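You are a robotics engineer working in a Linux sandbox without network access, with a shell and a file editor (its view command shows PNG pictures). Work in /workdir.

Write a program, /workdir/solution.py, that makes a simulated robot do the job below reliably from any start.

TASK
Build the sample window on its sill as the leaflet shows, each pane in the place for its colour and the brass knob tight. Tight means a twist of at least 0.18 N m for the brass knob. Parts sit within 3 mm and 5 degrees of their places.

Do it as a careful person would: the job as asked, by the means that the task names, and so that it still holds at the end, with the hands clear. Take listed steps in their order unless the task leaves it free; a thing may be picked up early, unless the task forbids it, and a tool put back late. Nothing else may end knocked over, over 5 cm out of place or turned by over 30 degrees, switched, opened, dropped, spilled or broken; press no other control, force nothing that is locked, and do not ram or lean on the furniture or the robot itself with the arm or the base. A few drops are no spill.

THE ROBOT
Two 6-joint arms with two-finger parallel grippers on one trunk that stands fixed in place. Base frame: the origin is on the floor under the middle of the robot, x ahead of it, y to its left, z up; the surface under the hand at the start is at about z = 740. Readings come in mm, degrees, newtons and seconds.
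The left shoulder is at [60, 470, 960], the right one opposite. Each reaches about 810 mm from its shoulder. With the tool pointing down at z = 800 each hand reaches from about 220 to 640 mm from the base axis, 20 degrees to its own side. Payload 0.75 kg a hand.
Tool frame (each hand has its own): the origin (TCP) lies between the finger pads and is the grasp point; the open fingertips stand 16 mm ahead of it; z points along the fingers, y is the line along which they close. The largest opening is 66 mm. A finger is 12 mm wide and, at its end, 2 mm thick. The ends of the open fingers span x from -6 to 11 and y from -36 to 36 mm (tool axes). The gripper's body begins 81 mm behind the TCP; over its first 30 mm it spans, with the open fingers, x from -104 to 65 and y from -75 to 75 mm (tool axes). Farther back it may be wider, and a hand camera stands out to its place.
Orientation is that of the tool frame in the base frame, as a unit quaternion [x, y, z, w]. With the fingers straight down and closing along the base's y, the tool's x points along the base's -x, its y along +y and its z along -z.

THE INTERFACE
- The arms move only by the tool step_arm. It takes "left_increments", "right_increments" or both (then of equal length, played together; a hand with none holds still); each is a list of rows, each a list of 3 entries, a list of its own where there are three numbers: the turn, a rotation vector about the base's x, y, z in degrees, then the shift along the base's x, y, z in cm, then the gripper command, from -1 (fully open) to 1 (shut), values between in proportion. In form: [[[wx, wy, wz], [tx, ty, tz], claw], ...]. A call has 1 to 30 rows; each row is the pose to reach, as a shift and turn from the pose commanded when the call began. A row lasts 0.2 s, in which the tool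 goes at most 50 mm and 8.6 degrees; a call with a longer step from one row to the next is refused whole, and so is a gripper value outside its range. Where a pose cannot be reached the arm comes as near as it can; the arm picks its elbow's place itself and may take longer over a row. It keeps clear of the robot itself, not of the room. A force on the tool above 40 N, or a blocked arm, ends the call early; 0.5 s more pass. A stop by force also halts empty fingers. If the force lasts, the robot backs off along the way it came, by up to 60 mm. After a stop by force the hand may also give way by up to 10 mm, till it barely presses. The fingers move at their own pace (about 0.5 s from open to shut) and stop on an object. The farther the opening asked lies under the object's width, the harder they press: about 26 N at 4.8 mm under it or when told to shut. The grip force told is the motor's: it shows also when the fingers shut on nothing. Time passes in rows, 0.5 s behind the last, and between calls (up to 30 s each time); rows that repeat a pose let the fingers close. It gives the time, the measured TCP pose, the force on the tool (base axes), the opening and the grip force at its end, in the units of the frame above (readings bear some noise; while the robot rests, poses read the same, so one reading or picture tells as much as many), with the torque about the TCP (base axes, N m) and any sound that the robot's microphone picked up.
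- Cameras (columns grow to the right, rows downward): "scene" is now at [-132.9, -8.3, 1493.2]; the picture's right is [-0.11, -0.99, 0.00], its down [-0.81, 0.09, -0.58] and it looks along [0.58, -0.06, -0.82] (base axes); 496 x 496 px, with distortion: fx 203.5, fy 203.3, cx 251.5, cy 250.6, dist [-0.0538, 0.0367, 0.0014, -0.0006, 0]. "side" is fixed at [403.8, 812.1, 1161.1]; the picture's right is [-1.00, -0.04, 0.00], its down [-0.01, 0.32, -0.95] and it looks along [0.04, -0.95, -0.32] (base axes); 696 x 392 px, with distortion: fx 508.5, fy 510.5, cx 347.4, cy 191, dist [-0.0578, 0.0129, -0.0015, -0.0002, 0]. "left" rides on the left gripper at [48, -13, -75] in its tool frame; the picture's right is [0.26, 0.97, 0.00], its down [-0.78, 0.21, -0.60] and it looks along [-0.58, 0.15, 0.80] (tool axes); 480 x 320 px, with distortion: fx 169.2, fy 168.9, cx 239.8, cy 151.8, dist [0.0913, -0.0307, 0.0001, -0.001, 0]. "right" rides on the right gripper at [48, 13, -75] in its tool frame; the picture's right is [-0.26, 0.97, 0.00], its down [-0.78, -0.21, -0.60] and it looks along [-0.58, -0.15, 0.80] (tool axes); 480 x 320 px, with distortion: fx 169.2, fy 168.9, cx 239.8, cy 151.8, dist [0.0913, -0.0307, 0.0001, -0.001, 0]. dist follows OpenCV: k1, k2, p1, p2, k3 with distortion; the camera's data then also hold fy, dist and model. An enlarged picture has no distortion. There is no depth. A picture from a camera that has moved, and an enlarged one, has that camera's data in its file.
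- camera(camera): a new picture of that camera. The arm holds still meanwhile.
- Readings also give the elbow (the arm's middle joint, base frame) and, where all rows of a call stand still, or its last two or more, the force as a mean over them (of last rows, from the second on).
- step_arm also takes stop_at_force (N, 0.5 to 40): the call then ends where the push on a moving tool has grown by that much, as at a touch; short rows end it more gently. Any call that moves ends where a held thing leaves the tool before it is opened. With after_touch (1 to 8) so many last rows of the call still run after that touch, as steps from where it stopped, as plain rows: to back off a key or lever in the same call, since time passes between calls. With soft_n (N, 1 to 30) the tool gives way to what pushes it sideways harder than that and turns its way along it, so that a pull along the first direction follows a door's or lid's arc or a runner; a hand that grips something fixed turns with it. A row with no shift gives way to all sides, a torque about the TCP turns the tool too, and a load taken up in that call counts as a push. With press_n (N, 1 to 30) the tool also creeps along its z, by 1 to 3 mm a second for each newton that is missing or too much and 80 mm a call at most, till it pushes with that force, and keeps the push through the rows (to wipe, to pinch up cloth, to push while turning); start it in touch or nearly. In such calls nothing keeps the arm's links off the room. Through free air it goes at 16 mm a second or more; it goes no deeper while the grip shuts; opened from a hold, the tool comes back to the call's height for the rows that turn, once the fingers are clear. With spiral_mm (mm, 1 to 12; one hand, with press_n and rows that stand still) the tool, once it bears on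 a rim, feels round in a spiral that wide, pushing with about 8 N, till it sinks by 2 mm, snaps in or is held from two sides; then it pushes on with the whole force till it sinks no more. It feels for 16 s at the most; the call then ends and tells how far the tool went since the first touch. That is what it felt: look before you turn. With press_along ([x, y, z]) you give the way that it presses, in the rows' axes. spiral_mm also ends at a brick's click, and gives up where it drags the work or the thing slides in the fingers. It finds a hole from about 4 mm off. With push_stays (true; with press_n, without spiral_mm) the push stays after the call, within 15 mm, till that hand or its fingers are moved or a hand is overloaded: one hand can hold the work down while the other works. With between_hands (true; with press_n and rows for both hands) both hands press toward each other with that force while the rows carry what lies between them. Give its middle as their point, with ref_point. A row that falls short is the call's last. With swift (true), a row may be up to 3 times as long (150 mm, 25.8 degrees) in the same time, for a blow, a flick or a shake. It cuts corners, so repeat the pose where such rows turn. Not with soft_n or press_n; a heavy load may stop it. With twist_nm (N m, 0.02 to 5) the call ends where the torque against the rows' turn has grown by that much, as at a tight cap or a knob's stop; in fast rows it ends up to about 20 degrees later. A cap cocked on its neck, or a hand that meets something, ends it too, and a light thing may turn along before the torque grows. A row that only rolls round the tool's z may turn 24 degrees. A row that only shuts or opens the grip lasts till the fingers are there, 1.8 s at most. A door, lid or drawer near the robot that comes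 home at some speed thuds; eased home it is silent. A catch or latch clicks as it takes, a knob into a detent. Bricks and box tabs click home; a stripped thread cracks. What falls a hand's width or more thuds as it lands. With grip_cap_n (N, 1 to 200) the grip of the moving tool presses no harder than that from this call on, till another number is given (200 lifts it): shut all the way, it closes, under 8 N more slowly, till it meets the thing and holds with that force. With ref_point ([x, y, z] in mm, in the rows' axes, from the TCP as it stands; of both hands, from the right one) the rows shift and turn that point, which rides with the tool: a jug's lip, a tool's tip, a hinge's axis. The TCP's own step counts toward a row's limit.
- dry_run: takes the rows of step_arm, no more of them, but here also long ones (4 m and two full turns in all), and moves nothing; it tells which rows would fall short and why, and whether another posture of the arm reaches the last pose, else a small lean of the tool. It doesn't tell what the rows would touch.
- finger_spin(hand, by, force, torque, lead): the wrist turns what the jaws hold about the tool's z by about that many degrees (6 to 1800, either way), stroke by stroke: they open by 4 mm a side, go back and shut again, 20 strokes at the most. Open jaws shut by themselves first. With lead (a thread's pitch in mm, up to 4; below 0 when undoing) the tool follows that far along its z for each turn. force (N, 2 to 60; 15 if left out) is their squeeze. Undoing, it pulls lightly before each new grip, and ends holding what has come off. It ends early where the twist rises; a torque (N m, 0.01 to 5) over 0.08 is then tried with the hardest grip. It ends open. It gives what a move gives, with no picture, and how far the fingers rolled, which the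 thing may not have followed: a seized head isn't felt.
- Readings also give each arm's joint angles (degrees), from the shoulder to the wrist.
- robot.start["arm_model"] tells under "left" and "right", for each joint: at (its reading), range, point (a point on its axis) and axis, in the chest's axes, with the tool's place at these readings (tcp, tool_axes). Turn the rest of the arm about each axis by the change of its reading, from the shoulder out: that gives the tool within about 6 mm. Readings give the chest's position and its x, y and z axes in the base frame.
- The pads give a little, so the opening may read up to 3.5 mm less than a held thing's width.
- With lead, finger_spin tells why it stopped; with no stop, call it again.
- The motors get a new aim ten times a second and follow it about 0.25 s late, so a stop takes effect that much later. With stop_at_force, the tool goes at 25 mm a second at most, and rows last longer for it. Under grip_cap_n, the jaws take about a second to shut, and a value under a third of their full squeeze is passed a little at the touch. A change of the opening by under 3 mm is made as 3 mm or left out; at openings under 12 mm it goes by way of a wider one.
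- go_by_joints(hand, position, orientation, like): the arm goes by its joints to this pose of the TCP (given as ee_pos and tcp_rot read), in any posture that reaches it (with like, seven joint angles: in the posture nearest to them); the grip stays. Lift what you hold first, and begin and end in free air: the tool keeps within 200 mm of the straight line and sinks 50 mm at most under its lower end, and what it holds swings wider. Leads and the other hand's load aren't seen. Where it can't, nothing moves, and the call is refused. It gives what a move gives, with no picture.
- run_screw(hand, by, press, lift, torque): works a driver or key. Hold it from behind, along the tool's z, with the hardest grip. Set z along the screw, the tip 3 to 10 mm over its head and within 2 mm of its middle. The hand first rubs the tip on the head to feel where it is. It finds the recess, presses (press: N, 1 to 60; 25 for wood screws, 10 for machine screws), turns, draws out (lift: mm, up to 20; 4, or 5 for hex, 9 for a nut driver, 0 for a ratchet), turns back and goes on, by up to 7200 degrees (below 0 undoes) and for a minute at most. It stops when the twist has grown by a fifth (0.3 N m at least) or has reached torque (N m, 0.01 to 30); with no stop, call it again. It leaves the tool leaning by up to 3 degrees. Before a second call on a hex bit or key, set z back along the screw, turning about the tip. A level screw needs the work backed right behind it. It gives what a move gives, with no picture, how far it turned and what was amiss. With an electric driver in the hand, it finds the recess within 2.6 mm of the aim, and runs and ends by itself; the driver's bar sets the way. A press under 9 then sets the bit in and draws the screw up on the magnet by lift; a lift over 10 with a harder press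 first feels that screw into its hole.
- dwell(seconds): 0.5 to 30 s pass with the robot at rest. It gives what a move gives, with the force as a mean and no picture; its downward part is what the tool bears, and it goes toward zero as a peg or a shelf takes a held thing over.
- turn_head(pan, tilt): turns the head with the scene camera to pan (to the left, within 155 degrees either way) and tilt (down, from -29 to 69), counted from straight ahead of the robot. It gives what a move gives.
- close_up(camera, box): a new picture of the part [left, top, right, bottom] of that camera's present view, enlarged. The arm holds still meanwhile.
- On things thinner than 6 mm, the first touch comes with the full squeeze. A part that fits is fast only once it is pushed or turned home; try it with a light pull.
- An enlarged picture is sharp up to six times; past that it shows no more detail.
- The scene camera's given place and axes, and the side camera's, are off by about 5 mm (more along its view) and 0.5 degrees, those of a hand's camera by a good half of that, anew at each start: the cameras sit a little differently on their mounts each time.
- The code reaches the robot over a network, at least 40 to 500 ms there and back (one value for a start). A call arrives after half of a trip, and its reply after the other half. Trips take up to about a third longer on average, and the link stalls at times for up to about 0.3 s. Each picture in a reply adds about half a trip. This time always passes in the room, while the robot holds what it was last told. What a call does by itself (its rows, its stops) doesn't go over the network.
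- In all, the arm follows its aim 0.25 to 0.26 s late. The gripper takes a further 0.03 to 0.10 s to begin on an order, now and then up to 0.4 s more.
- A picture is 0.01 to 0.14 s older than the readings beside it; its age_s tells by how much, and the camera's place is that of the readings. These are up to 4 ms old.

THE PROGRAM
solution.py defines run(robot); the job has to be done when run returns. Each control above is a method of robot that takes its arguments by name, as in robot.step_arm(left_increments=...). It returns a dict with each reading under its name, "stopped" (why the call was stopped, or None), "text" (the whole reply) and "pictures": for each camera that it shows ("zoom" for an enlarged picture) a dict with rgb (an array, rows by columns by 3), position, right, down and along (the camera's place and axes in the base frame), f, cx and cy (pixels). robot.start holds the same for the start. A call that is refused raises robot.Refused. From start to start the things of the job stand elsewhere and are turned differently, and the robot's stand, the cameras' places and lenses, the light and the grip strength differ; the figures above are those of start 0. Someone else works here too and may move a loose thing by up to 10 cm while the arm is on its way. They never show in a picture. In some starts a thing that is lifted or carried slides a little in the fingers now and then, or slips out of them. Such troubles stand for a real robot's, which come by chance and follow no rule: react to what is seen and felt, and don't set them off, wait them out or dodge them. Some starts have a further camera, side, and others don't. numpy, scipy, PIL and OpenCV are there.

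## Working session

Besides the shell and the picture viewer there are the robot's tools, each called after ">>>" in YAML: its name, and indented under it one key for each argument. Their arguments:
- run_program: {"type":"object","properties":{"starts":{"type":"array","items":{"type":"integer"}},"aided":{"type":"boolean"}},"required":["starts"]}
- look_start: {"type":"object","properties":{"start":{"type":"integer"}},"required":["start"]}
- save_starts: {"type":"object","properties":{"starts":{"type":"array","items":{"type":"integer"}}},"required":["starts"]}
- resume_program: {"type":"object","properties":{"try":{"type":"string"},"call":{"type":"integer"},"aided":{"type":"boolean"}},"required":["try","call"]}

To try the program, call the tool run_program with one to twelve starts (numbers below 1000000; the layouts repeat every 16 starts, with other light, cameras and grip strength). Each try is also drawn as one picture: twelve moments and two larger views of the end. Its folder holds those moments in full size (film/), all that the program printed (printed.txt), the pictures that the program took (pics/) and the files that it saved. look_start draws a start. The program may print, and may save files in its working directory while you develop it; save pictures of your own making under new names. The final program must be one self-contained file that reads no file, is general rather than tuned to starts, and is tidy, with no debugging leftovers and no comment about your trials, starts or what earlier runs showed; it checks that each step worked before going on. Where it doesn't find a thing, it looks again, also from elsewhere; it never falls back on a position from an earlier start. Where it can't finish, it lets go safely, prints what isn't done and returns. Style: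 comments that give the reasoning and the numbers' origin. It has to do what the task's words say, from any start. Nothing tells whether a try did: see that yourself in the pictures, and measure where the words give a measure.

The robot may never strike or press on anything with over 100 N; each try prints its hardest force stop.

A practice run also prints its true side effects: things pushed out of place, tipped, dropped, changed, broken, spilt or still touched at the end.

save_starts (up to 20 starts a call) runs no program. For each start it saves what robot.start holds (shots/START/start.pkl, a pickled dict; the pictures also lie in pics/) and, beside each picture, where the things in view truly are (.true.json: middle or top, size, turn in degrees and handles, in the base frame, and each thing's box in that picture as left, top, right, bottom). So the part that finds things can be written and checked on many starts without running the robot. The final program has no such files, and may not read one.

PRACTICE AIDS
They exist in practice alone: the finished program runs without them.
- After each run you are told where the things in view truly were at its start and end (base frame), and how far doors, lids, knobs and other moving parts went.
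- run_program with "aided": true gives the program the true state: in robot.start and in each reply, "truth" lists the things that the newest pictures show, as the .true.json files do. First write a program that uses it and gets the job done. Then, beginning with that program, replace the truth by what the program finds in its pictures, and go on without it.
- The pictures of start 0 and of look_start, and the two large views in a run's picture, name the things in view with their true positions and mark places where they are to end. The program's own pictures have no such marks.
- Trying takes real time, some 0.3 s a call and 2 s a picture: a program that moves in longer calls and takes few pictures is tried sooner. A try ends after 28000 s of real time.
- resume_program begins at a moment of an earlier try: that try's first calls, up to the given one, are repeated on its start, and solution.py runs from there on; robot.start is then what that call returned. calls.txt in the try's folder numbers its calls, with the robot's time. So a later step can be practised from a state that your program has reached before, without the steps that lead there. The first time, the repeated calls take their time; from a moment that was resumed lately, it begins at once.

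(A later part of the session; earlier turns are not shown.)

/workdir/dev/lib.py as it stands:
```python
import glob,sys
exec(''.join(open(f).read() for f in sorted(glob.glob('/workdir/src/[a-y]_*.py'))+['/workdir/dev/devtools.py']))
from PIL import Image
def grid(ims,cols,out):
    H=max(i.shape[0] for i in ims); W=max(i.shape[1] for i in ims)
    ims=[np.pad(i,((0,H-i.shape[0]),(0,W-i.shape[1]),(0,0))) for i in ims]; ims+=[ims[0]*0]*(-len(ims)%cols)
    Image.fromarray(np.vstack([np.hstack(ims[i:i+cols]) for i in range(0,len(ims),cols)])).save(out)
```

```bash
cd /workdir && for s in 36 39; do echo "=== $s"; grep -v '^$' runs/027_start$s/printed.txt | grep -v '^  look\|swoop\|seen\|search' | cut -c1-220; done
```

```text
=== 36
   groove [-1.2   1.53]
   groove [ 5.26 -0.4 ]
== 00 (call 46, 102 s)
== 01 (call 46, 102 s)
== 02 (call 46, 102 s)
== 03 (call 46, 102 s)
fetch knob L w27 at(0,20) tilt 30 az -21 camup [290. 260.]
   width 26.9 33.3 off [-0.69  0.4   1.87 -0.2   0.14  0.11]
   laid [ 0.9   0.58 -1.    0.16 -0.31 -0.11]
== 04 (call 81, 182 s)
== 05 (call 81, 182 s)
== 06 (call 81, 182 s)
mullion L w24 at(0,132) tilt 20 az -84 camdn seat cost 0.5
   width 23.1 33.1 off [ 0.17  0.17  1.02  0.09  0.06 -0.06]
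   q [-44.79  36.66  60.43 -15.65  72.73  51.09] fall 0
   MISSED
   MISSED
   MISSED
   MISSED
   MISSED
   MISSED
SETBACK the mullion does not go in
   MOVED knob 0.17484036692882002 [-12.22   2.17  -0.01   0.04  -0.03 -99.77]
mullion L w24 at(1,129) tilt 31 az -52 camdn seat cost 4.2
   q [-42.75  31.49  72.5  -24.42  60.38  60.12] fall 0
   SHIFTED mullion 0.3530632842396909 0.6982985550356452 [-35.91  -1.69  -2.72  -0.34  16.37   0.26]
   MISSED
   SHIFTED mullion 0.4076021505341768 0.6552738565066591 [-10.59  -1.67   0.94  -0.65   4.25   0.93]
   MISSED
   let go at [2.32]
   left [-0.    1.03 -0.3   0.43  0.24 -0.72] 0.7052280962042405 
== 07 (call 340, 433 s)
near stile L w26 at(0,132) tilt 0 az 117 cam seat cost 0.0
   SHIFTED near stile 0.4507254799293903 0.7071385336236138 [-0.56  1.19 -0.03 -2.18 -0.34 -0.1 ]
   width 25.3 33.2 off [ 0.17  0.19  0.43 -0.26  0.01 -0.08]
   q [-40.54  27.06  73.95   2.91  79.84 -37.75] fall 0
   let go at [-0.35]
   left [-0.17  0.12 -0.02  0.11  0.17  0.11] 0.8620977160120393 
== 08 (call 396, 496 s)
far stile L w24 at(0,35) tilt 60 az -83 camup pass cost 3.0
   SHIFTED far stile 0.07958029879099902 0.5739326732697858 [-0.33 -9.72  0.12  0.55 -0.64 -1.76]
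   width 23.2 33.0 off [ 0.66  0.16  0.45  0.11  0.01 -0.03]
SETBACK the far stile is not where it was
   MOVED post block 0.4478236360454909 [ 5.41  0.18  0.03  0.03  0.02 -2.95]
far stile L w24 at(-2,41) tilt 30 az -50 camdn pass cost 2.2
   SHIFTED far stile 0.16660845630202176 0.30213157080547304 [ 2.8   0.17 -8.7  -0.1   1.17  0.74]
SETBACK the far stile is not where it was
SETBACK the left arm has no free way
far stile L w23 at(-8,52) tilt 30 az -50 camdn pass cost 2.2
   SHIFTED far stile 0.3503337394798843 0.5193710177528673 [-6.51  2.59 -0.41  1.89  4.98  0.3 ]
SETBACK the far stile is not where it was
   MOVED knob 0.584202820097979 [ -0.41  -0.64  -0.01   0.21   0.18 -61.13]
far stile L w23 at(-9,52) tilt 30 az -51 camdn pass cost 2.2
SETBACK the far stile is not where it was
Traceback (most recent call last):
  File "solution.py", line 2071, in run
    job.at = k; save_state(job, tap, '%02d' % k); job.attempt(*step)
                                                  ~~~~~~~~~~~^^^^^^^
  File "solution.py", line 1947, in attempt
    raise Setback(reason)
<run_path>.Setback: the far stile is not where it was
=== 39
   groove [ 2.57 -0.74]
   groove [-0.77  2.6 ]
== 00 (call 46, 104 s)
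== 01 (call 46, 104 s)
== 02 (call 46, 104 s)
fetch second bar R w20 at(0,8) tilt 25 az 80 camup [ 260. -180.]
   width 19.1 32.8 off [ 0.82 -0.36 -0.88 -0.11  0.22 -0.16]
   laid [ 0.45  0.61 -0.34  0.08 -0.08 -0.07]
== 03 (call 79, 187 s)
fetch knob R w27 at(0,20) tilt 35 az 45 camdn [260.  20.]
   MOVED knob 0.4260035300653885 [   1.1     0.52    0.33    0.26   -0.03 -104.28]
SETBACK the right arm cannot reach there
fetch knob L w27 at(0,20) tilt 35 az -29 camdn [260.  60.]
   width 26.9 32.8 off [ 0.27  1.23  0.79 -0.15 -0.05  0.32]
   #108 step_arm stopped in row 9 (left hand): the held thing left the tool; the commanded pose is now the measured one ['stopped in row 9 (left hand): the held thing left the tool; the commanded pose is now the measured
SETBACK the knob slipped out of the left hand
fetch knob L w27 at(0,20) tilt 30 az -22 camup [290.  20.]
   width 27.1 33.0 off [ 0.21 -0.19 -1.28 -0.04 -0.32 -0.09]
SETBACK the left hand does not get to its place
== 04 (call 161, 383 s)
== 05 (call 161, 383 s)
== 06 (call 161, 383 s)
mullion L w24 at(0,60) tilt 50 az -73 camup pass cost 3.1
   #162 step_arm None ['heard: thud, thud']
   #163 step_arm None ['heard: thud']
   width 23.0 32.8 off [ 0.06 -1.08 -0.54  0.31  0.03 -1.39]
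   width 23.0 32.8 off [-0.72  0.43  1.36  0.26 -0.14  0.14]
mullion R w24 at(1,130) tilt 31 az 91 camup seat cost 0.5
   q [ 32.3   28.77  76.64  27.6   60.66 108.36] fall 0
   let go at [0.42]
   left [ 0.42 -0.15 -0.25  0.08 -0.03  0.32] 0.8158738430150622 
== 07 (call 247, 506 s)
far stile L w24 at(0,132) tilt 30 az -73 camup seat cost 1.1
   SHIFTED far stile 0.1624156134373438 0.5608044962190377 [-0.31 -2.31  0.38  0.11 -0.87  0.6 ]
   #266 step_arm stopped in row 7 (left hand): the force on the tool passed its limit at 40 N (the readings are from after the stop); the commanded pose is now the measured one ['stops so far: 1, the hardest at 40 N', 's
SETBACK the left hand does not get to its place
   #267 step_arm None ['stops so far: 1, the hardest at 40 N']
   #268 step_arm None ['stops so far: 1, the hardest at 40 N']
   #269 step_arm None ['stops so far: 1, the hardest at 40 N']
far stile L w24 at(0,85) tilt 32 az -73 camdn seat cost 1.3
   #273 step_arm None ['stops so far: 1, the hardest at 40 N']
   #274 step_arm None ['stops so far: 1, the hardest at 40 N']
   SHIFTED far stile 0.2967892186799724 0.6143593167823134 [-1.29  1.18 -1.17 -0.29  1.78  1.48]
   #278 step_arm None ['stops so far: 1, the hardest at 40 N']
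   #279 step_arm None ['stops so far: 1, the hardest at 40 N']
   #280 step_arm None ['stops so far: 1, the hardest at 40 N']
   #284 step_arm None ['stops so far: 1, the hardest at 40 N']
   #285 step_arm None ['stops so far: 1, the hardest at 40 N']
   #286 step_arm None ['stops so far: 1, the hardest at 40 N']
   width 23.0 33.0 off [-0.53  0.86 -1.22  0.01  0.25  0.28]
   #287 step_arm None ['stops so far: 1, the hardest at 40 N']
   #291 step_arm None ['stops so far: 1, the hardest at 40 N']
   #296 step_arm None ['stops so far: 1, the hardest at 40 N']
   q [-39.73  43.42  58.75 -28.46  59.85  55.72] fall 0
   #297 step_arm None ['stops so far: 1, the hardest at 40 N']
   #303 step_arm None ['stops so far: 1, the hardest at 40 N']
   #309 step_arm None ['stops so far: 1, the hardest at 40 N']
   #311 step_arm None ['stops so far: 1, the hardest at 40 N']
   #313 step_arm None ['stops so far: 1, the hardest at 40 N']
   #318 step_arm None ['stops so far: 1, the hardest at 40 N']
   #323 step_arm None ['stops so far: 1, the hardest at 40 N']
   let go at [0.17]
   #328 step_arm None ['stops so far: 1, the hardest at 40 N']
   #329 step_arm None ['stops so far: 1, the hardest at 40 N']
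   left [-0.05 -0.1   0.09  0.16 -0.02 -0.2 ] 0.632860453278408 
== 08 (call 332, 626 s)
near stile L w24 at(0,60) tilt 60 az -73 camup pass cost 2.9
   #333 step_arm None ['stops so far: 1, the hardest at 40 N']
   #334 step_arm None ['stops so far: 1, the hardest at 40 N']
   #335 step_arm None ['stops so far: 1, the hardest at 40 N']
   #339 step_arm None ['stops so far: 1, the hardest at 40 N']
   #340 step_arm None ['stops so far: 1, the hardest at 40 N']
   #341 step_arm None ['stops so far: 1, the hardest at 40 N']
   #342 step_arm None ['stops so far: 1, the hardest at 40 N']
   #343 step_arm None ['stops so far: 1, the hardest at 40 N']
   #344 step_arm None ['stops so far: 1, the hardest at 40 N']
   #345 step_arm None ['stops so far: 1, the hardest at 40 N']
   #349 step_arm None ['stops so far: 1, the hardest at 40 N']
   #350 step_arm None ['stops so far: 1, the hardest at 40 N']
   #351 step_arm None ['stops so far: 1, the hardest at 40 N']
   #352 step_arm None ['stops so far: 1, the hardest at 40 N']
   #353 step_arm None ['stops so far: 1, the hardest at 40 N']
   width 23.0 33.1 off [ 0.79 -0.01  0.17  0.03  0.12  0.09]
   #354 step_arm None ['stops so far: 1, the hardest at 40 N']
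   #358 step_arm None ['stops so far: 1, the hardest at 40 N']
   #359 step_arm None ['stops so far: 1, the hardest at 40 N']
   #360 step_arm None ['stops so far: 1, the hardest at 40 N']
   #364 step_arm None ['stops so far: 1, the hardest at 40 N']
   #365 step_arm None ['stops so far: 1, the hardest at 40 N']
   #369 step_arm None ['stops so far: 1, the hardest at 40 N']
   #373 step_arm None ['stops so far: 1, the hardest at 40 N']
   #374 step_arm None ['stops so far: 1, the hardest at 40 N']
   #375 step_arm None ['stops so far: 1, the hardest at 40 N']
   width 23.0 32.3 off [-0.23  0.56  2.16  0.15  0.04  0.2 ]
   #376 step_arm None ['stops so far: 1, the hardest at 40 N']
   #377 step_arm None ['stops so far: 1, the hardest at 40 N']
   #378 step_arm None ['stops so far: 1, the hardest at 40 N']
   #379 step_arm None ['stops so far: 1, the hardest at 40 N']
near stile R w24 at(0,130) tilt 26 az 83 camup seat cost 0.0
   #383 step_arm None ['stops so far: 1, the hardest at 40 N']
   #388 step_arm None ['stops so far: 1, the hardest at 40 N']
   q [ 29.99  25.01  77.61  -1.45  76.49 117.56] fall 0
   #389 step_arm None ['stops so far: 1, the hardest at 40 N']
   #395 step_arm None ['stops so far: 1, the hardest at 40 N']
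   #401 step_arm None ['stops so far: 1, the hardest at 40 N']
   #403 step_arm None ['stops so far: 1, the hardest at 40 N']
   #408 step_arm None ['stops so far: 1, the hardest at 40 N']
   #413 step_arm None ['stops so far: 1, the hardest at 40 N']
   let go at [0.77]
   #418 step_arm None ['stops so far: 1, the hardest at 40 N']
   #419 step_arm None ['stops so far: 1, the hardest at 40 N']
   left [-0.13 -0.04 -0.05 -0.09 -0.04 -0.37] 0.7711660651296361 
== 09 (call 422, 755 s)
bronze R w5 at(0,28) tilt 9 az -69 camup seat cost 1.6
   #423 step_arm None ['stops so far: 1, the hardest at 40 N']
   #424 step_arm None ['stops so far: 1, the hardest at 40 N']
   #425 step_arm None ['stops so far: 1, the hardest at 40 N']
   #429 step_arm None ['stops so far: 1, the hardest at 40 N']
   #433 step_arm None ['stops so far: 1, the hardest at 40 N']
   #434 step_arm None ['stops so far: 1, the hardest at 40 N']
   width 3.9 33.1 off [-0.97 -0.64 -1.23 -0.04 -0.07  0.12]
   #435 step_arm None ['stops so far: 1, the hardest at 40 N']
   #439 step_arm None ['stops so far: 1, the hardest at 40 N']
   #440 step_arm None ['stops so far: 1, the hardest at 40 N']
   #445 step_arm None ['stops so far: 1, the hardest at 40 N']
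   q [ 33.11  26.79  63.99   6.    83.8  120.23] fall 33
   #446 step_arm None ['stops so far: 1, the hardest at 40 N']
   #452 step_arm None ['stops so far: 1, the hardest at 40 N']
   #458 step_arm None ['stops so far: 1, the hardest at 40 N']
   #460 step_arm None ['stops so far: 1, the hardest at 40 N']
   #465 step_arm None ['stops so far: 1, the hardest at 40 N']
   #470 step_arm None ['stops so far: 1, the hardest at 40 N']
   #471 step_arm None ['stops so far: 1, the hardest at 40 N']
   let go at [30.28 29.56]
   #476 step_arm None ['stops so far: 1, the hardest at 40 N']
   #477 step_arm None ['stops so far: 1, the hardest at 40 N']
   left [-0.45  0.23 -1.56 -0.19 -0.12  0.01] 0.6068215837534395 
== 10 (call 480, 831 s)
frosted R w5 at(0,28) tilt 20 az -73 camup seat cost 5.4
   #481 step_arm None ['stops so far: 1, the hardest at 40 N']
   #482 step_arm None ['stops so far: 1, the hardest at 40 N']
   #483 step_arm None ['stops so far: 1, the hardest at 40 N']
   #487 step_arm None ['stops so far: 1, the hardest at 40 N']
   #491 step_arm None ['stops so far: 1, the hardest at 40 N']
   #492 step_arm None ['stops so far: 1, the hardest at 40 N']
   width 3.9 32.7 off [ 0.22 -0.7  -1.34  0.05 -0.01  0.19]
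   #493 step_arm None ['stops so far: 1, the hardest at 40 N']
   #497 step_arm None ['stops so far: 1, the hardest at 40 N']
   #498 step_arm None ['stops so far: 1, the hardest at 40 N']
   #503 step_arm None ['stops so far: 1, the hardest at 40 N']
   q [ 40.84  41.5   42.2   13.66  83.17 128.56] fall 63
   #504 step_arm None ['stops so far: 1, the hardest at 40 N']
   #510 step_arm None ['stops so far: 1, the hardest at 40 N']
   #516 step_arm None ['stops so far: 1, the hardest at 40 N']
   #518 step_arm None ['stops so far: 1, the hardest at 40 N']
   #520 step_arm None ['stops so far: 1, the hardest at 40 N']
   #522 step_arm None ['stops so far: 1, the hardest at 40 N']
   #524 step_arm None ['stops so far: 1, the hardest at 40 N']
   #526 step_arm None ['stops so far: 1, the hardest at 40 N']
   #528 step_arm None ['stops so far: 1, the hardest at 40 N']
   #530 step_arm None ['stops so far: 1, the hardest at 40 N']
   #532 step_arm None ['stops so far: 1, the hardest at 40 N']
   #537 step_arm None ['stops so far: 1, the hardest at 40 N']
   #542 step_arm None ['stops so far: 1, the hardest at 40 N']
   #547 step_arm None ['stops so far: 1, the hardest at 40 N']
   let go at [59.19 57.8 ]
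   #552 step_arm None ['stops so far: 1, the hardest at 40 N']
   #553 step_arm None ['stops so far: 1, the hardest at 40 N']
   left [ 0.14  0.01 -1.08 -0.07  0.01  0.05] 0.6029275150338836 
== 11 (call 556, 921 s)
first bar R w20 at(0,8) tilt 15 az -77 camup seat cost 3.0
   #557 step_arm None ['stops so far: 1, the hardest at 40 N']
   #558 step_arm None ['stops so far: 1, the hardest at 40 N']
   #559 step_arm None ['stops so far: 1, the hardest at 40 N']
   #563 step_arm None ['stops so far: 1, the hardest at 40 N']
   #567 step_arm None ['stops so far: 1, the hardest at 40 N']
   #568 step_arm None ['stops so far: 1, the hardest at 40 N']
   #569 step_arm None ['stops so far: 1, the hardest at 40 N']
   #570 step_arm None ['stops so far: 1, the hardest at 40 N']
   width 19.1 32.4 off [-0.53  1.08  0.12 -0.02 -0.1   0.19]
   #571 step_arm None ['stops so far: 1, the hardest at 40 N']
   #575 step_arm None ['stops so far: 1, the hardest at 40 N']
   #576 step_arm None ['stops so far: 1, the hardest at 40 N']
   #581 step_arm None ['stops so far: 1, the hardest at 40 N']
   q [ 41.9   45.58  41.73  10.08  83.46 128.78] fall 32.5
   #582 step_arm None ['stops so far: 1, the hardest at 40 N']
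   #588 step_arm None ['stops so far: 1, the hardest at 40 N']
   #594 step_arm None ['stops so far: 1, the hardest at 40 N']
   #596 step_arm None ['stops so far: 1, the hardest at 40 N']
   #598 step_arm None ['stops so far: 1, the hardest at 40 N']
   #600 step_arm None ['stops so far: 1, the hardest at 40 N']
   #602 step_arm None ['stops so far: 1, the hardest at 40 N']
   #607 step_arm None ['stops so far: 1, the hardest at 40 N']
   MISSED
   #612 step_arm None ['stops so far: 1, the hardest at 40 N']
   #617 step_arm None ['stops so far: 1, the hardest at 40 N']
   #619 step_arm None ['stops so far: 1, the hardest at 40 N']
   #621 step_arm None ['stops so far: 1, the hardest at 40 N']
   #623 step_arm None ['stops so far: 1, the hardest at 40 N']
   #625 step_arm None ['stops so far: 1, the hardest at 40 N']
   #627 step_arm None ['stops so far: 1, the hardest at 40 N']
   #629 step_arm None ['stops so far: 1, the hardest at 40 N']
   #631 step_arm None ['stops so far: 1, the hardest at 40 N']
   #636 step_arm None ['stops so far: 1, the hardest at 40 N']
   #641 step_arm None ['stops so far: 1, the hardest at 40 N']
   let go at [29.17 29.78]
   #646 step_arm None ['stops so far: 1, the hardest at 40 N']
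   #647 step_arm None ['stops so far: 1, the hardest at 40 N']
   left [-0.17  0.2   0.38 -0.31  0.02  0.03] 0.8639507388851384 
== 12 (call 650, 1033 s)
second bar R w20 at(0,8) tilt 10 az 153 camup seat cost 0.3
   #651 step_arm None ['stops so far: 1, the hardest at 40 N']
   #652 step_arm None ['stops so far: 1, the hardest at 40 N']
   #656 step_arm None ['stops so far: 1, the hardest at 40 N']
   #660 step_arm None ['stops so far: 1, the hardest at 40 N']
   #661 step_arm None ['stops so far: 1, the hardest at 40 N']
   #662 step_arm None ['stops so far: 1, the hardest at 40 N']
   #663 step_arm None ['stops so far: 1, the hardest at 40 N']
   #664 step_arm None ['stops so far: 1, the hardest at 40 N']
   width 19.1 33.1 off [ 0.09  0.16 -0.34 -0.1   0.19  0.07]
   #665 step_arm None ['stops so far: 1, the hardest at 40 N']
   #669 step_arm None ['stops so far: 1, the hardest at 40 N']
   #674 step_arm None ['stops so far: 1, the hardest at 40 N']
   q [ 32.    28.87  69.75   8.83  77.43 117.52] fall 2.5
   #675 step_arm None ['stops so far: 1, the hardest at 40 N']
   #681 step_arm None ['stops so far: 1, the hardest at 40 N']
   #687 step_arm None ['stops so far: 1, the hardest at 40 N']
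   #689 step_arm None ['stops so far: 1, the hardest at 40 N']
   #694 step_arm None ['stops so far: 1, the hardest at 40 N']
   #699 step_arm None ['stops so far: 1, the hardest at 40 N']
   let go at [0.62 0.62]
   #704 step_arm None ['stops so far: 1, the hardest at 40 N']
   #705 step_arm None ['stops so far: 1, the hardest at 40 N']
   left [-0.03  0.28  0.36 -0.03  0.08  0.09] 0.8249801472115016 
== 13 (call 708, 1099 s)
green R w5 at(0,28) tilt 9 az 106 camup seat cost 0.1
   #709 step_arm None ['stops so far: 1, the hardest at 40 N']
   #710 step_arm None ['stops so far: 1, the hardest at 40 N']
   #714 step_arm None ['stops so far: 1, the hardest at 40 N']
   #718 step_arm None ['stops so far: 1, the hardest at 40 N']
   #719 step_arm None ['stops so far: 1, the hardest at 40 N']
   width 3.9 32.8 off [ 0.5  -0.47  0.61 -0.05  0.08 -0.32]
   #720 step_arm None ['stops so far: 1, the hardest at 40 N']
   #724 step_arm None ['stops so far: 1, the hardest at 40 N']
   #729 step_arm None ['stops so far: 1, the hardest at 40 N']
   q [ 33.    26.92  64.3    6.35  83.12 119.63] fall 0.0
   #730 step_arm None ['stops so far: 1, the hardest at 40 N']
   #736 step_arm None ['stops so far: 1, the hardest at 40 N']
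   #742 step_arm None ['stops so far: 1, the hardest at 40 N']
   #744 step_arm None ['stops so far: 1, the hardest at 40 N']
   #746 step_arm None ['stops so far: 1, the hardest at 40 N']
   #748 step_arm None ['stops so far: 1, the hardest at 40 N']
   #750 step_arm None ['stops so far: 1, the hardest at 40 N']
   #755 step_arm None ['stops so far: 1, the hardest at 40 N']
   #760 step_arm None ['stops so far: 1, the hardest at 40 N']
   let go at [-0.31  0.09]
   #765 step_arm None ['stops so far: 1, the hardest at 40 N']
   #766 step_arm None ['stops so far: 1, the hardest at 40 N']
   left [-0.57  0.14  0.55  0.68  0.08  0.21] 0.6534648627735496 
== 14 (call 769, 1160 s)
blue R w5 at(0,28) tilt 30 az -71 camup seat cost 0.9
   #770 step_arm None ['stops so far: 1, the hardest at 40 N']
   #771 step_arm None ['stops so far: 1, the hardest at 40 N']
   #772 step_arm None ['stops so far: 1, the hardest at 40 N']
   #776 step_arm None ['stops so far: 1, the hardest at 40 N']
   #780 step_arm None ['stops so far: 1, the hardest at 40 N']
   #781 step_arm None ['stops so far: 1, the hardest at 40 N']
   #782 step_arm None ['stops so far: 1, the hardest at 40 N']
   #783 step_arm None ['stops so far: 1, the hardest at 40 N']
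   width 3.9 33.8 off [ 0.01 -1.4  -0.1   0.05 -0.06  0.01]
   #784 step_arm None ['stops so far: 1, the hardest at 40 N']
   #788 step_arm None ['stops so far: 1, the hardest at 40 N']
   #789 step_arm None ['stops so far: 1, the hardest at 40 N']
   #794 step_arm None ['stops so far: 1, the hardest at 40 N']
   q [ 39.03  36.96  49.25  19.2   76.88 124.7 ] fall 0.0
   #795 step_arm None ['stops so far: 1, the hardest at 40 N']
   #801 step_arm None ['stops so far: 1, the hardest at 40 N']
   #807 step_arm None ['stops so far: 1, the hardest at 40 N']
   #809 step_arm None ['stops so far: 1, the hardest at 40 N']
   #811 step_arm None ['stops so far: 1, the hardest at 40 N']
   #813 step_arm None ['stops so far: 1, the hardest at 40 N']
   #815 step_arm None ['stops so far: 1, the hardest at 40 N']
   #820 step_arm None ['stops so far: 1, the hardest at 40 N']
   #825 step_arm None ['stops so far: 1, the hardest at 40 N']
   let go at [-0.65  0.35]
   #830 step_arm None ['stops so far: 1, the hardest at 40 N']
   #831 step_arm None ['stops so far: 1, the hardest at 40 N']
   left [ 0.57  0.11  0.29 -0.16 -0.25 -0.21] 0.6766109502908185 
== 15 (call 834, 1240 s)
rail R w28 at(0,4) tilt 10 az 90 camup seat cost 0.6
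   #835 step_arm None ['stops so far: 1, the hardest at 40 N']
   #836 step_arm None ['stops so far: 1, the hardest at 40 N']
   #840 step_arm None ['stops so far: 1, the hardest at 40 N']
   #841 step_arm None ['stops so far: 1, the hardest at 40 N']
   #845 step_arm None ['stops so far: 1, the hardest at 40 N']
   #846 step_arm None ['stops so far: 1, the hardest at 40 N']
   width 27.1 33.2 off [-0.57  0.65 -0.03  0.17  0.07  0.17]
   #847 step_arm None ['stops so far: 1, the hardest at 40 N']
   #851 step_arm None ['stops so far: 1, the hardest at 40 N']
   #856 step_arm None ['stops so far: 1, the hardest at 40 N']
   q [ 38.25  35.8   53.25   6.43  84.66 126.06] fall 0
   #857 step_arm None ['stops so far: 1, the hardest at 40 N']
   #863 step_arm None ['stops so far: 1, the hardest at 40 N']
   #869 step_arm None ['stops so far: 1, the hardest at 40 N']
   #871 step_arm None ['stops so far: 1, the hardest at 40 N']
   #873 step_arm None ['stops so far: 1, the hardest at 40 N']
   #875 step_arm None ['stops so far: 1, the hardest at 40 N']
   #877 step_arm None ['stops so far: 1, the hardest at 40 N']
   #879 step_arm None ['stops so far: 1, the hardest at 40 N']
   #881 step_arm None ['stops so far: 1, the hardest at 40 N']
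   #883 step_arm None ['stops so far: 1, the hardest at 40 N']
   #885 step_arm None ['stops so far: 1, the hardest at 40 N']
   #890 step_arm None ['stops so far: 1, the hardest at 40 N']
   #895 step_arm None ['stops so far: 1, the hardest at 40 N']
   let go at [1.58 1.27 0.95]
   #900 step_arm None ['stops so far: 1, the hardest at 40 N']
   #901 step_arm None ['stops so far: 1, the hardest at 40 N']
   left [-0.22 -0.32  0.82  0.13  0.18  0.14] 0.910887517449462 
== 16 (call 904, 1315 s)
knob L w33 at(1,22) tilt 29 az -56 camdn rest cost 3.4
   #905 step_arm None ['stops so far: 1, the hardest at 40 N']
   #906 step_arm None ['stops so far: 1, the hardest at 40 N']
   #907 step_arm None ['stops so far: 1, the hardest at 40 N']
   #908 step_arm None ['stops so far: 1, the hardest at 40 N']
   #912 step_arm None ['stops so far: 1, the hardest at 40 N']
   #913 step_arm None ['stops so far: 1, the hardest at 40 N']
   #917 step_arm None ['stops so far: 1, the hardest at 40 N']
   #918 step_arm None ['stops so far: 1, the hardest at 40 N']
   #919 step_arm None ['stops so far: 1, the hardest at 40 N']
   laid [ 0.24 -0.71 -2.34  0.12  0.17 -0.1 ]
   #920 step_arm None ['stops so far: 1, the hardest at 40 N']
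   #921 step_arm None ['stops so far: 1, the hardest at 40 N']
knob R w27 at(0,20) tilt 15 az 45 camdn seat cost 0.2
   #925 step_arm None ['stops so far: 1, the hardest at 40 N']
   #926 step_arm None ['stops so far: 1, the hardest at 40 N']
   #927 step_arm None ['stops so far: 1, the hardest at 40 N']
   #928 step_arm None ['stops so far: 1, the hardest at 40 N']
   #929 step_arm None ['stops so far: 1, the hardest at 40 N']
SETBACK the knob is not where it was
   #933 step_arm None ['stops so far: 1, the hardest at 40 N']
   #934 step_arm None ['stops so far: 1, the hardest at 40 N']
   #938 step_arm None ['stops so far: 1, the hardest at 40 N']
   #941 step_arm None ['stops so far: 1, the hardest at 40 N']
   #944 step_arm None ['stops so far: 1, the hardest at 40 N']
   #947 step_arm None ['stops so far: 1, the hardest at 40 N']
   #948 step_arm None ['stops so far: 1, the hardest at 40 N']
   #951 step_arm None ['stops so far: 1, the hardest at 40 N']
   #954 step_arm None ['stops so far: 1, the hardest at 40 N']
   #955 step_arm None ['stops so far: 1, the hardest at 40 N']
   #956 step_arm None ['stops so far: 1, the hardest at 40 N']
   #959 step_arm None ['stops so far: 1, the hardest at 40 N']
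   #962 step_arm None ['stops so far: 1, the hardest at 40 N']
   #965 step_arm None ['stops so far: 1, the hardest at 40 N']
   #966 step_arm None ['stops so far: 1, the hardest at 40 N']
   #969 step_arm None ['stops so far: 1, the hardest at 40 N']
SETBACK a part is not to be found
   #972 step_arm None ['stops so far: 1, the hardest at 40 N']
   #973 step_arm None ['stops so far: 1, the hardest at 40 N']
   #974 step_arm None ['stops so far: 1, the hardest at 40 N']
   #978 step_arm None ['stops so far: 1, the hardest at 40 N']
   #981 step_arm None ['stops so far: 1, the hardest at 40 N']
   #984 step_arm None ['stops so far: 1, the hardest at 40 N']
   #987 step_arm None ['stops so far: 1, the hardest at 40 N']
   #988 step_arm None ['stops so far: 1, the hardest at 40 N']
   #991 step_arm None ['stops so far: 1, the hardest at 40 N']
   #994 step_arm None ['stops so far: 1, the hardest at 40 N']
   #995 step_arm None ['stops so far: 1, the hardest at 40 N']
   #996 step_arm None ['stops so far: 1, the hardest at 40 N']
   #999 step_arm None ['stops so far: 1, the hardest at 40 N']
   #1002 step_arm None ['stops so far: 1, the hardest at 40 N']
   #1005 step_arm None ['stops so far: 1, the hardest at 40 N']
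   #1006 step_arm None ['stops so far: 1, the hardest at 40 N']
   #1009 step_arm None ['stops so far: 1, the hardest at 40 N']
SETBACK a part is not to be found
   #1012 step_arm None ['stops so far: 1, the hardest at 40 N']
   #1013 step_arm None ['stops so far: 1, the hardest at 40 N']
   #1014 step_arm None ['stops so far: 1, the hardest at 40 N']
   #1018 step_arm None ['stops so far: 1, the hardest at 40 N']
   #1021 step_arm None ['stops so far: 1, the hardest at 40 N']
   #1024 step_arm None ['stops so far: 1, the hardest at 40 N']
   #1027 step_arm None ['stops so far: 1, the hardest at 40 N']
   #1028 step_arm None ['stops so far: 1, the hardest at 40 N']
   #1031 step_arm None ['stops so far: 1, the hardest at 40 N']
   #1034 step_arm None ['stops so far: 1, the hardest at 40 N']
   #1035 step_arm None ['stops so far: 1, the hardest at 40 N']
   #1036 step_arm None ['stops so far: 1, the hardest at 40 N']
   #1039 step_arm None ['stops so far: 1, the hardest at 40 N']
   #1042 step_arm None ['stops so far: 1, the hardest at 40 N']
   #1045 step_arm None ['stops so far: 1, the hardest at 40 N']
   #1046 step_arm None ['stops so far: 1, the hardest at 40 N']
   #1049 step_arm None ['stops so far: 1, the hardest at 40 N']
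SETBACK a part is not to be found
   #1052 step_arm None ['stops so far: 1, the hardest at 40 N']
   #1053 step_arm None ['stops so far: 1, the hardest at 40 N']
   #1054 step_arm None ['stops so far: 1, the hardest at 40 N']
   #1058 step_arm None ['stops so far: 1, the hardest at 40 N']
   #1061 step_arm None ['stops so far: 1, the hardest at 40 N']
   #1064 step_arm None ['stops so far: 1, the hardest at 40 N']
   #1067 step_arm None ['stops so far: 1, the hardest at 40 N']
   #1068 step_arm None ['stops so far: 1, the hardest at 40 N']
   #1071 step_arm None ['stops so far: 1, the hardest at 40 N']
   #1074 step_arm None ['stops so far: 1, the hardest at 40 N']
   #1075 step_arm None ['stops so far: 1, the hardest at 40 N']
   #1076 step_arm None ['stops so far: 1, the hardest at 40 N']
   #1079 step_arm None ['stops so far: 1, the hardest at 40 N']
   #1082 step_arm None ['stops so far: 1, the hardest at 40 N']
   #1085 step_arm None ['stops so far: 1, the hardest at 40 N']
   #1086 step_arm None ['stops so far: 1, the hardest at 40 N']
   #1089 step_arm None ['stops so far: 1, the hardest at 40 N']
SETBACK a part is not to be found
Traceback (most recent call last):
  File "solution.py", line 2071, in run
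    job.at = k; save_state(job, tap, '%02d' % k); job.attempt(*step)
                                                  ~~~~~~~~~~~^^^^^^^
  File "solution.py", line 1947, in attempt
    raise Setback(reason)
<run_path>.Setback: a part is not to be found
```

```bash
cd /workdir && cat dev/devtools.py dev/tr.py dev/looks.py dev/layouts.py dev/plantest.py
```

```text
# ---- development only
import pickle, copy, time, os
np.set_printoptions(precision=2, suppress=True, linewidth=200)
class Tap:
    def __init__(s, robot):
        s._r = robot; s.start = robot.start; s.Refused = robot.Refused; s.calls = []; s.n = 0
    def __getattr__(s, k):
        f = getattr(s._r, k)
        def call(**a):
            r = f(**a); s.n += 1
            s.calls.append((k, a, {x: v for x, v in r.items() if x != 'pictures'}))
            extra = [x for x in r.get('text', '').split('\n') if x and not x.startswith(('left_', 'right_', 'clock', 'chest', 'head pan', 'left joints allow', 'right joints allow'))] if k not in ('close_up', 'camera') else []
            if extra or r.get('stopped'): print('   #%d' % s.n, k, r.get('stopped'), extra)
            return r
        return call
LOOKS = []
def overlay(world, p, scale=1):
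    cam = world.camera(p['camera'], p['joints'])[0]; sc = world.scene(p)
    im = cv2.resize(p['rgb'], None, fx=scale, fy=scale, interpolation=cv2.INTER_CUBIC).copy()
    e = visible_edges(p, cam, sc, set(world.carrier) | set(SIDES))
    for u in e['pixel']: cv2.circle(im, tuple(np.round(((u + .5) * scale - .5) * 8).astype(int).tolist()), 6, (255, 0, 0), -1, cv2.LINE_AA, 3)
    return im
_absorb = World.absorb
TAP = [None]
def absorb(self, pictures, names=None):
    before = copy.deepcopy({k: v.corners if k == 'table' else v for k, v in self.__dict__.items()}); t = time.process_time()
    out = _absorb(self, pictures, names)
    t = time.process_time() - t
    if TAP[0] is not None:
        n = len(LOOKS); LOOKS.append(dict(before=before, pictures=pictures, names=names, call=TAP[0].n, out=out))
        print('  look %d (#%d) %.1fs' % (n, TAP[0].n, t), ' '.join(p['camera'][0] for p in pictures), ', '.join('%s %d %.2f' % (k, *v) for k, v in sorted(out.items())))
        ims = [overlay(self, p) for p in pictures]; H = max(i.shape[0] for i in ims)
        cv2.imwrite('look%03d.jpg' % n, np.hstack([np.pad(i, ((0, H - i.shape[0]), (0, 4), (0, 0))) for i in ims])[..., ::-1], [1, 88])
    return out
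World.absorb = absorb
def dump(tap, extra=None):
    pickle.dump(dict(calls=tap.calls, looks=LOOKS, start=tap.start, extra=extra), open('log.pkl', 'wb'))
def at(x, y, z, yaw): return frame((x, y, z)) @ turn('z', yaw * DEG)
def from_truth(world, things):
    kind = {'window mullion': ('mullion', 768), 'frosted pane': ('frosted', 781), 'bronze pane': ('bronze', 781), 'tinted pane': ('blue', 781), 'solar pane': ('green', 781), 'head rail': ('rail', 749), 'brass knob': ('knob', 740), 'post block': ('post block', 768), 'window sill': ('sill', 770), 'pane block': ('pane block', 760)}
    stiles = ['near stile', 'far stile']; bars = ['first bar', 'second bar']
    for t in sorted(things, key=lambda t: t['centre'][0]):
        if t['name'] == 'window stile': n, z = stiles.pop(0), 768
        elif t['name'] == 'glazing bar': n, z = bars.pop(0), 748
        elif t['name'] in kind: n, z = kind[t['name']]
        else: continue
        world.put(n, None, at(*t['centre'][:2], z, t['yaw']), spread((3, 3, .5), (.2, .2, 2)))
def desc(hand,g,pose):
    T=pose@g.pose; c=apply(g.pose,(0,0,PAD))
    return '%s w%d at(%d,%d) tilt %d az %d cam%s'%(hand[0].upper(),g.width,round(c[0]),round(c[2]),round(np.degrees(np.arccos(np.clip(-T[2,2],-1,1)))),round(np.degrees(np.arctan2(T[1,2],T[0,2]))),'up' if T[2,0]>.05 else 'dn' if T[2,0]<-.05 else '')
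def which_layout(truth):
    c={t['name']:t['centre'] for t in truth}
    return min(LAY,key=lambda k:sum(norm(np.array(c[n][:2])-LAY[k][i][:2]) for i,n in enumerate(('window sill','post block','pane block')) if n in c))
def save_state(job, tap, label):
    d = dict(table=job.world.table.corners, seated={k: vars(v) for k, v in job.seated.items()}, world={k: v for k, v in job.world.__dict__.items() if k != 'table'}, rig={k: v for k, v in job.rig.__dict__.items() if k not in ('robot', 'world', 'reply')},
             job={k: v for k, v in job.__dict__.items() if k not in ('robot', 'rig', 'world', 'planner', 'finder', 'seated')}, call=tap.n)
    d['rig']['lenses'] = {c: dict(p, rgb=np.broadcast_to(np.uint8(0), p['rgb'].shape).shape) for c, p in d['rig']['lenses'].items()}
    pickle.dump(d, open('state_%s.pkl' % label.replace(' ', '_'), 'wb')); print('== %s (call %d, %.0f s)' % (label, tap.n, job.rig.reply['clock']))
def load_state(tap, blob):
    import base64, zlib
    d = pickle.loads(zlib.decompress(base64.b64decode(blob))); job = Job.__new__(Job); rig = Rig.__new__(Rig); w = World(); w.__dict__.update(d['world'])
    rig.__dict__.update(d['rig']); rig.lenses = {c: dict(p, rgb=np.zeros(p['rgb'], np.uint8)) for c, p in rig.lenses.items()}
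    rig.robot, rig.world = tap, w; job.__dict__.update(d['job']); job.robot, job.rig, job.world, job.planner = tap, rig, w, Planner(w); job.finder = Finder(w); w.table = Solid(d['table'], 'table'); job.seated = {k: Seat.__new__(Seat) for k in d['seated']}; [vars(job.seated[k]).update(v) for k, v in d['seated'].items()]; tap.n = d['call']
    rig.read(tap.dwell(seconds=.5)); return job
exec(open('/workdir/dev/lib.py').read())
TN={'window mullion':['mullion'],'window stile':list(STILES),'frosted pane':['frosted'],'bronze pane':['bronze'],'tinted pane':['blue'],'solar pane':['green'],'glazing bar':list(BARS),'head rail':['rail'],'brass knob':['knob'],'window sill':['sill'],'post block':['post block'],'pane block':['pane block']}
def world_of(look):
    w=World(); w.__dict__.update(copy.deepcopy(look['before'])); w.table=Solid(w.table,'table'); return w
def centre(w,n):
    c=np.vstack([s.corners for s in SHAPES[PARTS[n]]]); return apply(w.pose(n),(c.min(0)+c.max(0))/2)
def truth_at(L,call):
    out={}
    for k,a,r in L['calls'][max(0,call-4):call]:
        got={}
        for t in r.get('truth',[]): got.setdefault(t['name'],[]).append(t)
        out.update(got)
    return out
def errors(L,i):
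    w=world_of(L['looks'][i+1]); call=L['looks'][i]['call']; out={}
    for name,ts in truth_at(L,call).items():
        for t in ts:
            ns=[n for n in TN.get(name,[]) if n in w.carrier]
            if ns:
                n=min(ns,key=lambda n:norm(centre(w,n)-t['centre'])); out[n]=centre(w,n)-t['centre']
    return out
if __name__=='__main__':
    L=pickle.load(open(sys.argv[1]+'/log.pkl','rb'))
    for i in range(int(sys.argv[2]),int(sys.argv[3])+1): print(i,L['looks'][i]['call'],' '.join('%s %s'%(n,np.round(e,1)) for n,e in errors(L,i).items() if len(sys.argv)<5 or any(a in n for a in sys.argv[4:])))
import sys,cv2,numpy as np
d=sys.argv[1]; ims=[cv2.imread('%s/look%03d.jpg'%(d,int(i))) for i in sys.argv[2:]]
W=max(i.shape[1] for i in ims)
cv2.imwrite('/tmp/a.png',np.vstack([np.pad(i,((0,2),(0,W-i.shape[1]),(0,0))) for i in ims]))
# sill, post block, pane block, rail, bar, bar, knob
LAY = {
0:((525,-10),(577,264,-80),(538,-294,-88),(427,-16,-96),(359,83,-92),(336,-92,-134),(412,176)),
1:((475,-60),(419,223,-96),(529,-334,-90),(381,-78,-86),(340,367,-174),(294,-259,122),(287,2)),
2:((475,40),(476,344,-97),(443,-257,-93),(339,7,-84),(248,105,88),(247,-49,95),(307,211)),
3:((525,-60),(583,254,-60),(511,-403,-66),(418,-72,-90),(299,-149,-97),(365,-93,-94),(400,-264)),
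4:((425,40),(427,298,-82),(416,-286,-89),(300,27,-93),(315,415,-7),(362,-162,180),(538,20)),
5:((525,-60),(567,198,-108),(543,-409,-123),(420,-93,-85),(386,156,-84),(346,-315,36),(359,-22)),
6:((425,90),(395,352,-72),(374,-254,-90),(311,98,-94),(229,68,78),(322,-133,23),(551,77)),
7:((475,-110),(503,176,-73),(546,-413,-72),(361,-74,92),(282,-97,-77),(582,-158,-100),(573,4)),
8:((575,-60),(487,247,-104),(609,-345,-97),(457,-20,-94),(401,106,87),(380,-116,-102),(677,-183)),
9:((525,-110),(436,206,-103),(600,-453,-67),(410,-112,-99),(629,-88,98),(438,-549,-83),(392,-370)),
10:((425,-10),(327,303,-67),(418,-357,-83),(302,-6,-86),(581,205,-51),(272,-196,-2),(544,-69)),
11:((525,90),(406,405,-93),(585,-192.5,-80),(416,110,-98),(314,232,114),(400,-129,0),(636,255)),
12:((575,40),(661,342,-112),(591,-260,-57),(480,85,-92),(395,82,143),(397,-151,24),(393,-22)),
13:((425,40),(503,328,-93),(399,-296,-65),(312,104,94),(234,22,-116),(559,-126,40),(326,410)),
14:((425,90),(326,369,-73),(469,-211,-116),(306,116,-92),(570,310,-128),(310,-134,-87),(228,-188)),
15:((575,-10),(583,312,-74),(626,-323,-80),(464,-103,91),(387,123,-123),(402,-252,-72),(392,-44))}
def layout_poses(k):
    s,pb,nb,r,b1,b2,kn=LAY[k%16]; P={}
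    P['sill']=at(*s,770,-90); P['post block']=B=at(*pb[:2],768,pb[2]); P['pane block']=N=at(*nb[:2],760,nb[2])
    P['near stile']=B@at(0,-70,0,180); P['mullion']=B; P['far stile']=B@at(0,70,0,0)
    for c,y in zip(('bronze','green','frosted','blue'),(-75,-25,25,75)): P[c]=N@at(0,y,21,0)
    P['rail']=at(*r[:2],749,r[2]); P['first bar']=at(*b1[:2],748,b1[2]); P['second bar']=at(*b2[:2],748,b2[2]); P['knob']=at(*kn,740,0)
    return P
def from_layout(world,k):
    P=layout_poses(k); sx,sy=LAY[k%16][0]
    for n,T in P.items():
        b='post block' if n in ('near stile','mullion','far stile') else 'pane block' if n in OPACITY else None
        if b: world.put(n,b,inv(P[b])@T,spread((.6,.6,.3),(.7,.7,1)))
        else: world.put(n,None,T,spread((3,3,.4),(.15,.15,2)))
    world.put('leaflet',None,at(sx+270,sy,740,-90),spread(.01,.01)); world.put('level',None,at(sx+215,sy-570,740,-2),spread(.01,.01))
    world.free_spots=sorted([p for p in itertools.product(range(240,500,30),range(-300,301,40)) if p[0]>sx-200],key=lambda p:np.hypot(p[0]-300,p[1]))
exec(open('/workdir/dev/lib.py').read()); exec(open('/workdir/dev/layouts.py').read())
def nominal():
    w=World()
    w.mount={'left':frame((48.3,-12.8,-74.9),Rotation.from_rotvec([-31.1565,-24.0002,72.4496],degrees=True).as_matrix()),'right':frame((48.3,12.8,-74.9),Rotation.from_rotvec([-25.6783,-33.39,100.8111],degrees=True).as_matrix())}
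    for h in SIDES: w.joints[h]=inverse(h,PARKED[h]); w.opening[h]=66
    return w
def desc(hand,g,pose):
    T=pose@g.pose; c=apply(g.pose,(0,0,PAD))
    return '%s w%d at(%d,%d) tilt %d az %d cam%s'%(hand[0].upper(),g.width,round(c[0]),round(c[2]),round(np.degrees(np.arccos(np.clip(-T[2,2],-1,1)))),round(np.degrees(np.arctan2(T[1,2],T[0,2]))),'up' if T[2,0]>.05 else 'dn' if T[2,0]<-.05 else '')
if __name__=='__main__':
  usable={}
  for k in map(int,sys.argv[1:]):
    w=nominal(); from_layout(w,k); P=Planner(w); P.usable=usable; print('layout',k,LAY[k][0]); done=set(); back=None
    for name in (*BARS,'rail','knob'):
        t=time.time(); r=P.fetch(name,[s for ns,x,z in STEPS if name in ns for s in seats_for(w.pose('sill'),name,x,z)])
        if r: print('  fetch %s %.1fs'%(name,time.time()-t),desc(r[1],r[2],w.pose(name)),w.pose(name)[:2,3],'->',r[3][1][:2,3]); w.put(name,None,r[3][1],spread(1,1))
    for block in ('post block','pane block'):
        t=time.time(); r=P.pull(block)
        if r:
            print('  pull %.1fs'%(time.time()-t),block,r[0],desc(r[1],r[2],w.pose(r[0])),r[3],round(norm(r[3]))); w.relative[block]=frame(r[3])@w.pose(block); back=(block,-r[3])
    for names,x,z in STEPS:
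        t=time.time(); rs={n:P.route(n,seats_for(w.pose('sill'),n,x,z)) for n in names if n not in done}
        name=min(rs,key=lambda n:rs[n][0] if rs[n] else 1e9); done.add(name); seats=seats_for(w.pose('sill'),name,x,z); out=''; r=rs[name]; c0=r and r[0]
        for it in range(4):
            if it: r=P.route(name,seats)
            if r is None: out+=' NO ROUTE (%d picks)'%(len(P.starts(name,P.room(name)))); break
            _,hand,g,act=r
            if w.carrier[name] not in SIDES: out+=' pick '+desc(hand,g,w.pose(name))
            if act[0]=='seat':
                gg=g.like; q=inverse(hand,raised(act[1].pose@gg.pose,act[1].entry))/DEG
                out+=' | seat '+desc(hand,gg,act[1].pose)+' fall %d q3 %d q5 %d'%(act[2],q[2],q[4]); break
            if act[0]=='pass': out+=' | pass(up %.1f)'%act[1][2,2]; w.put(name,OTHER[hand],inv(act[2].pose),spread(1,1)); w.opening[OTHER[hand]]=act[2].width-1
            if act[0]=='rest': out+=' | rest %s'%act[1][:2,3]; w.put(name,None,act[1],spread(1,1))
        w.put(name,"sill",seats[0].relative,spread(1,1)); w.opening={h:66 for h in SIDES}
        print('  %-10s %4.1fs c%.1f'%(name,time.time()-t,c0 or 0),out,flush=True)
    if back: r=P.push(*back); print('  push back',r and desc(r[0],Grip(np.eye(4),0),r[1]))
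    s=P.strokes(w.pose('knob')[:3,3]); print('  strokes',desc(s[0],s[1],np.eye(4)),round((s[2]-s[3])/DEG))
```

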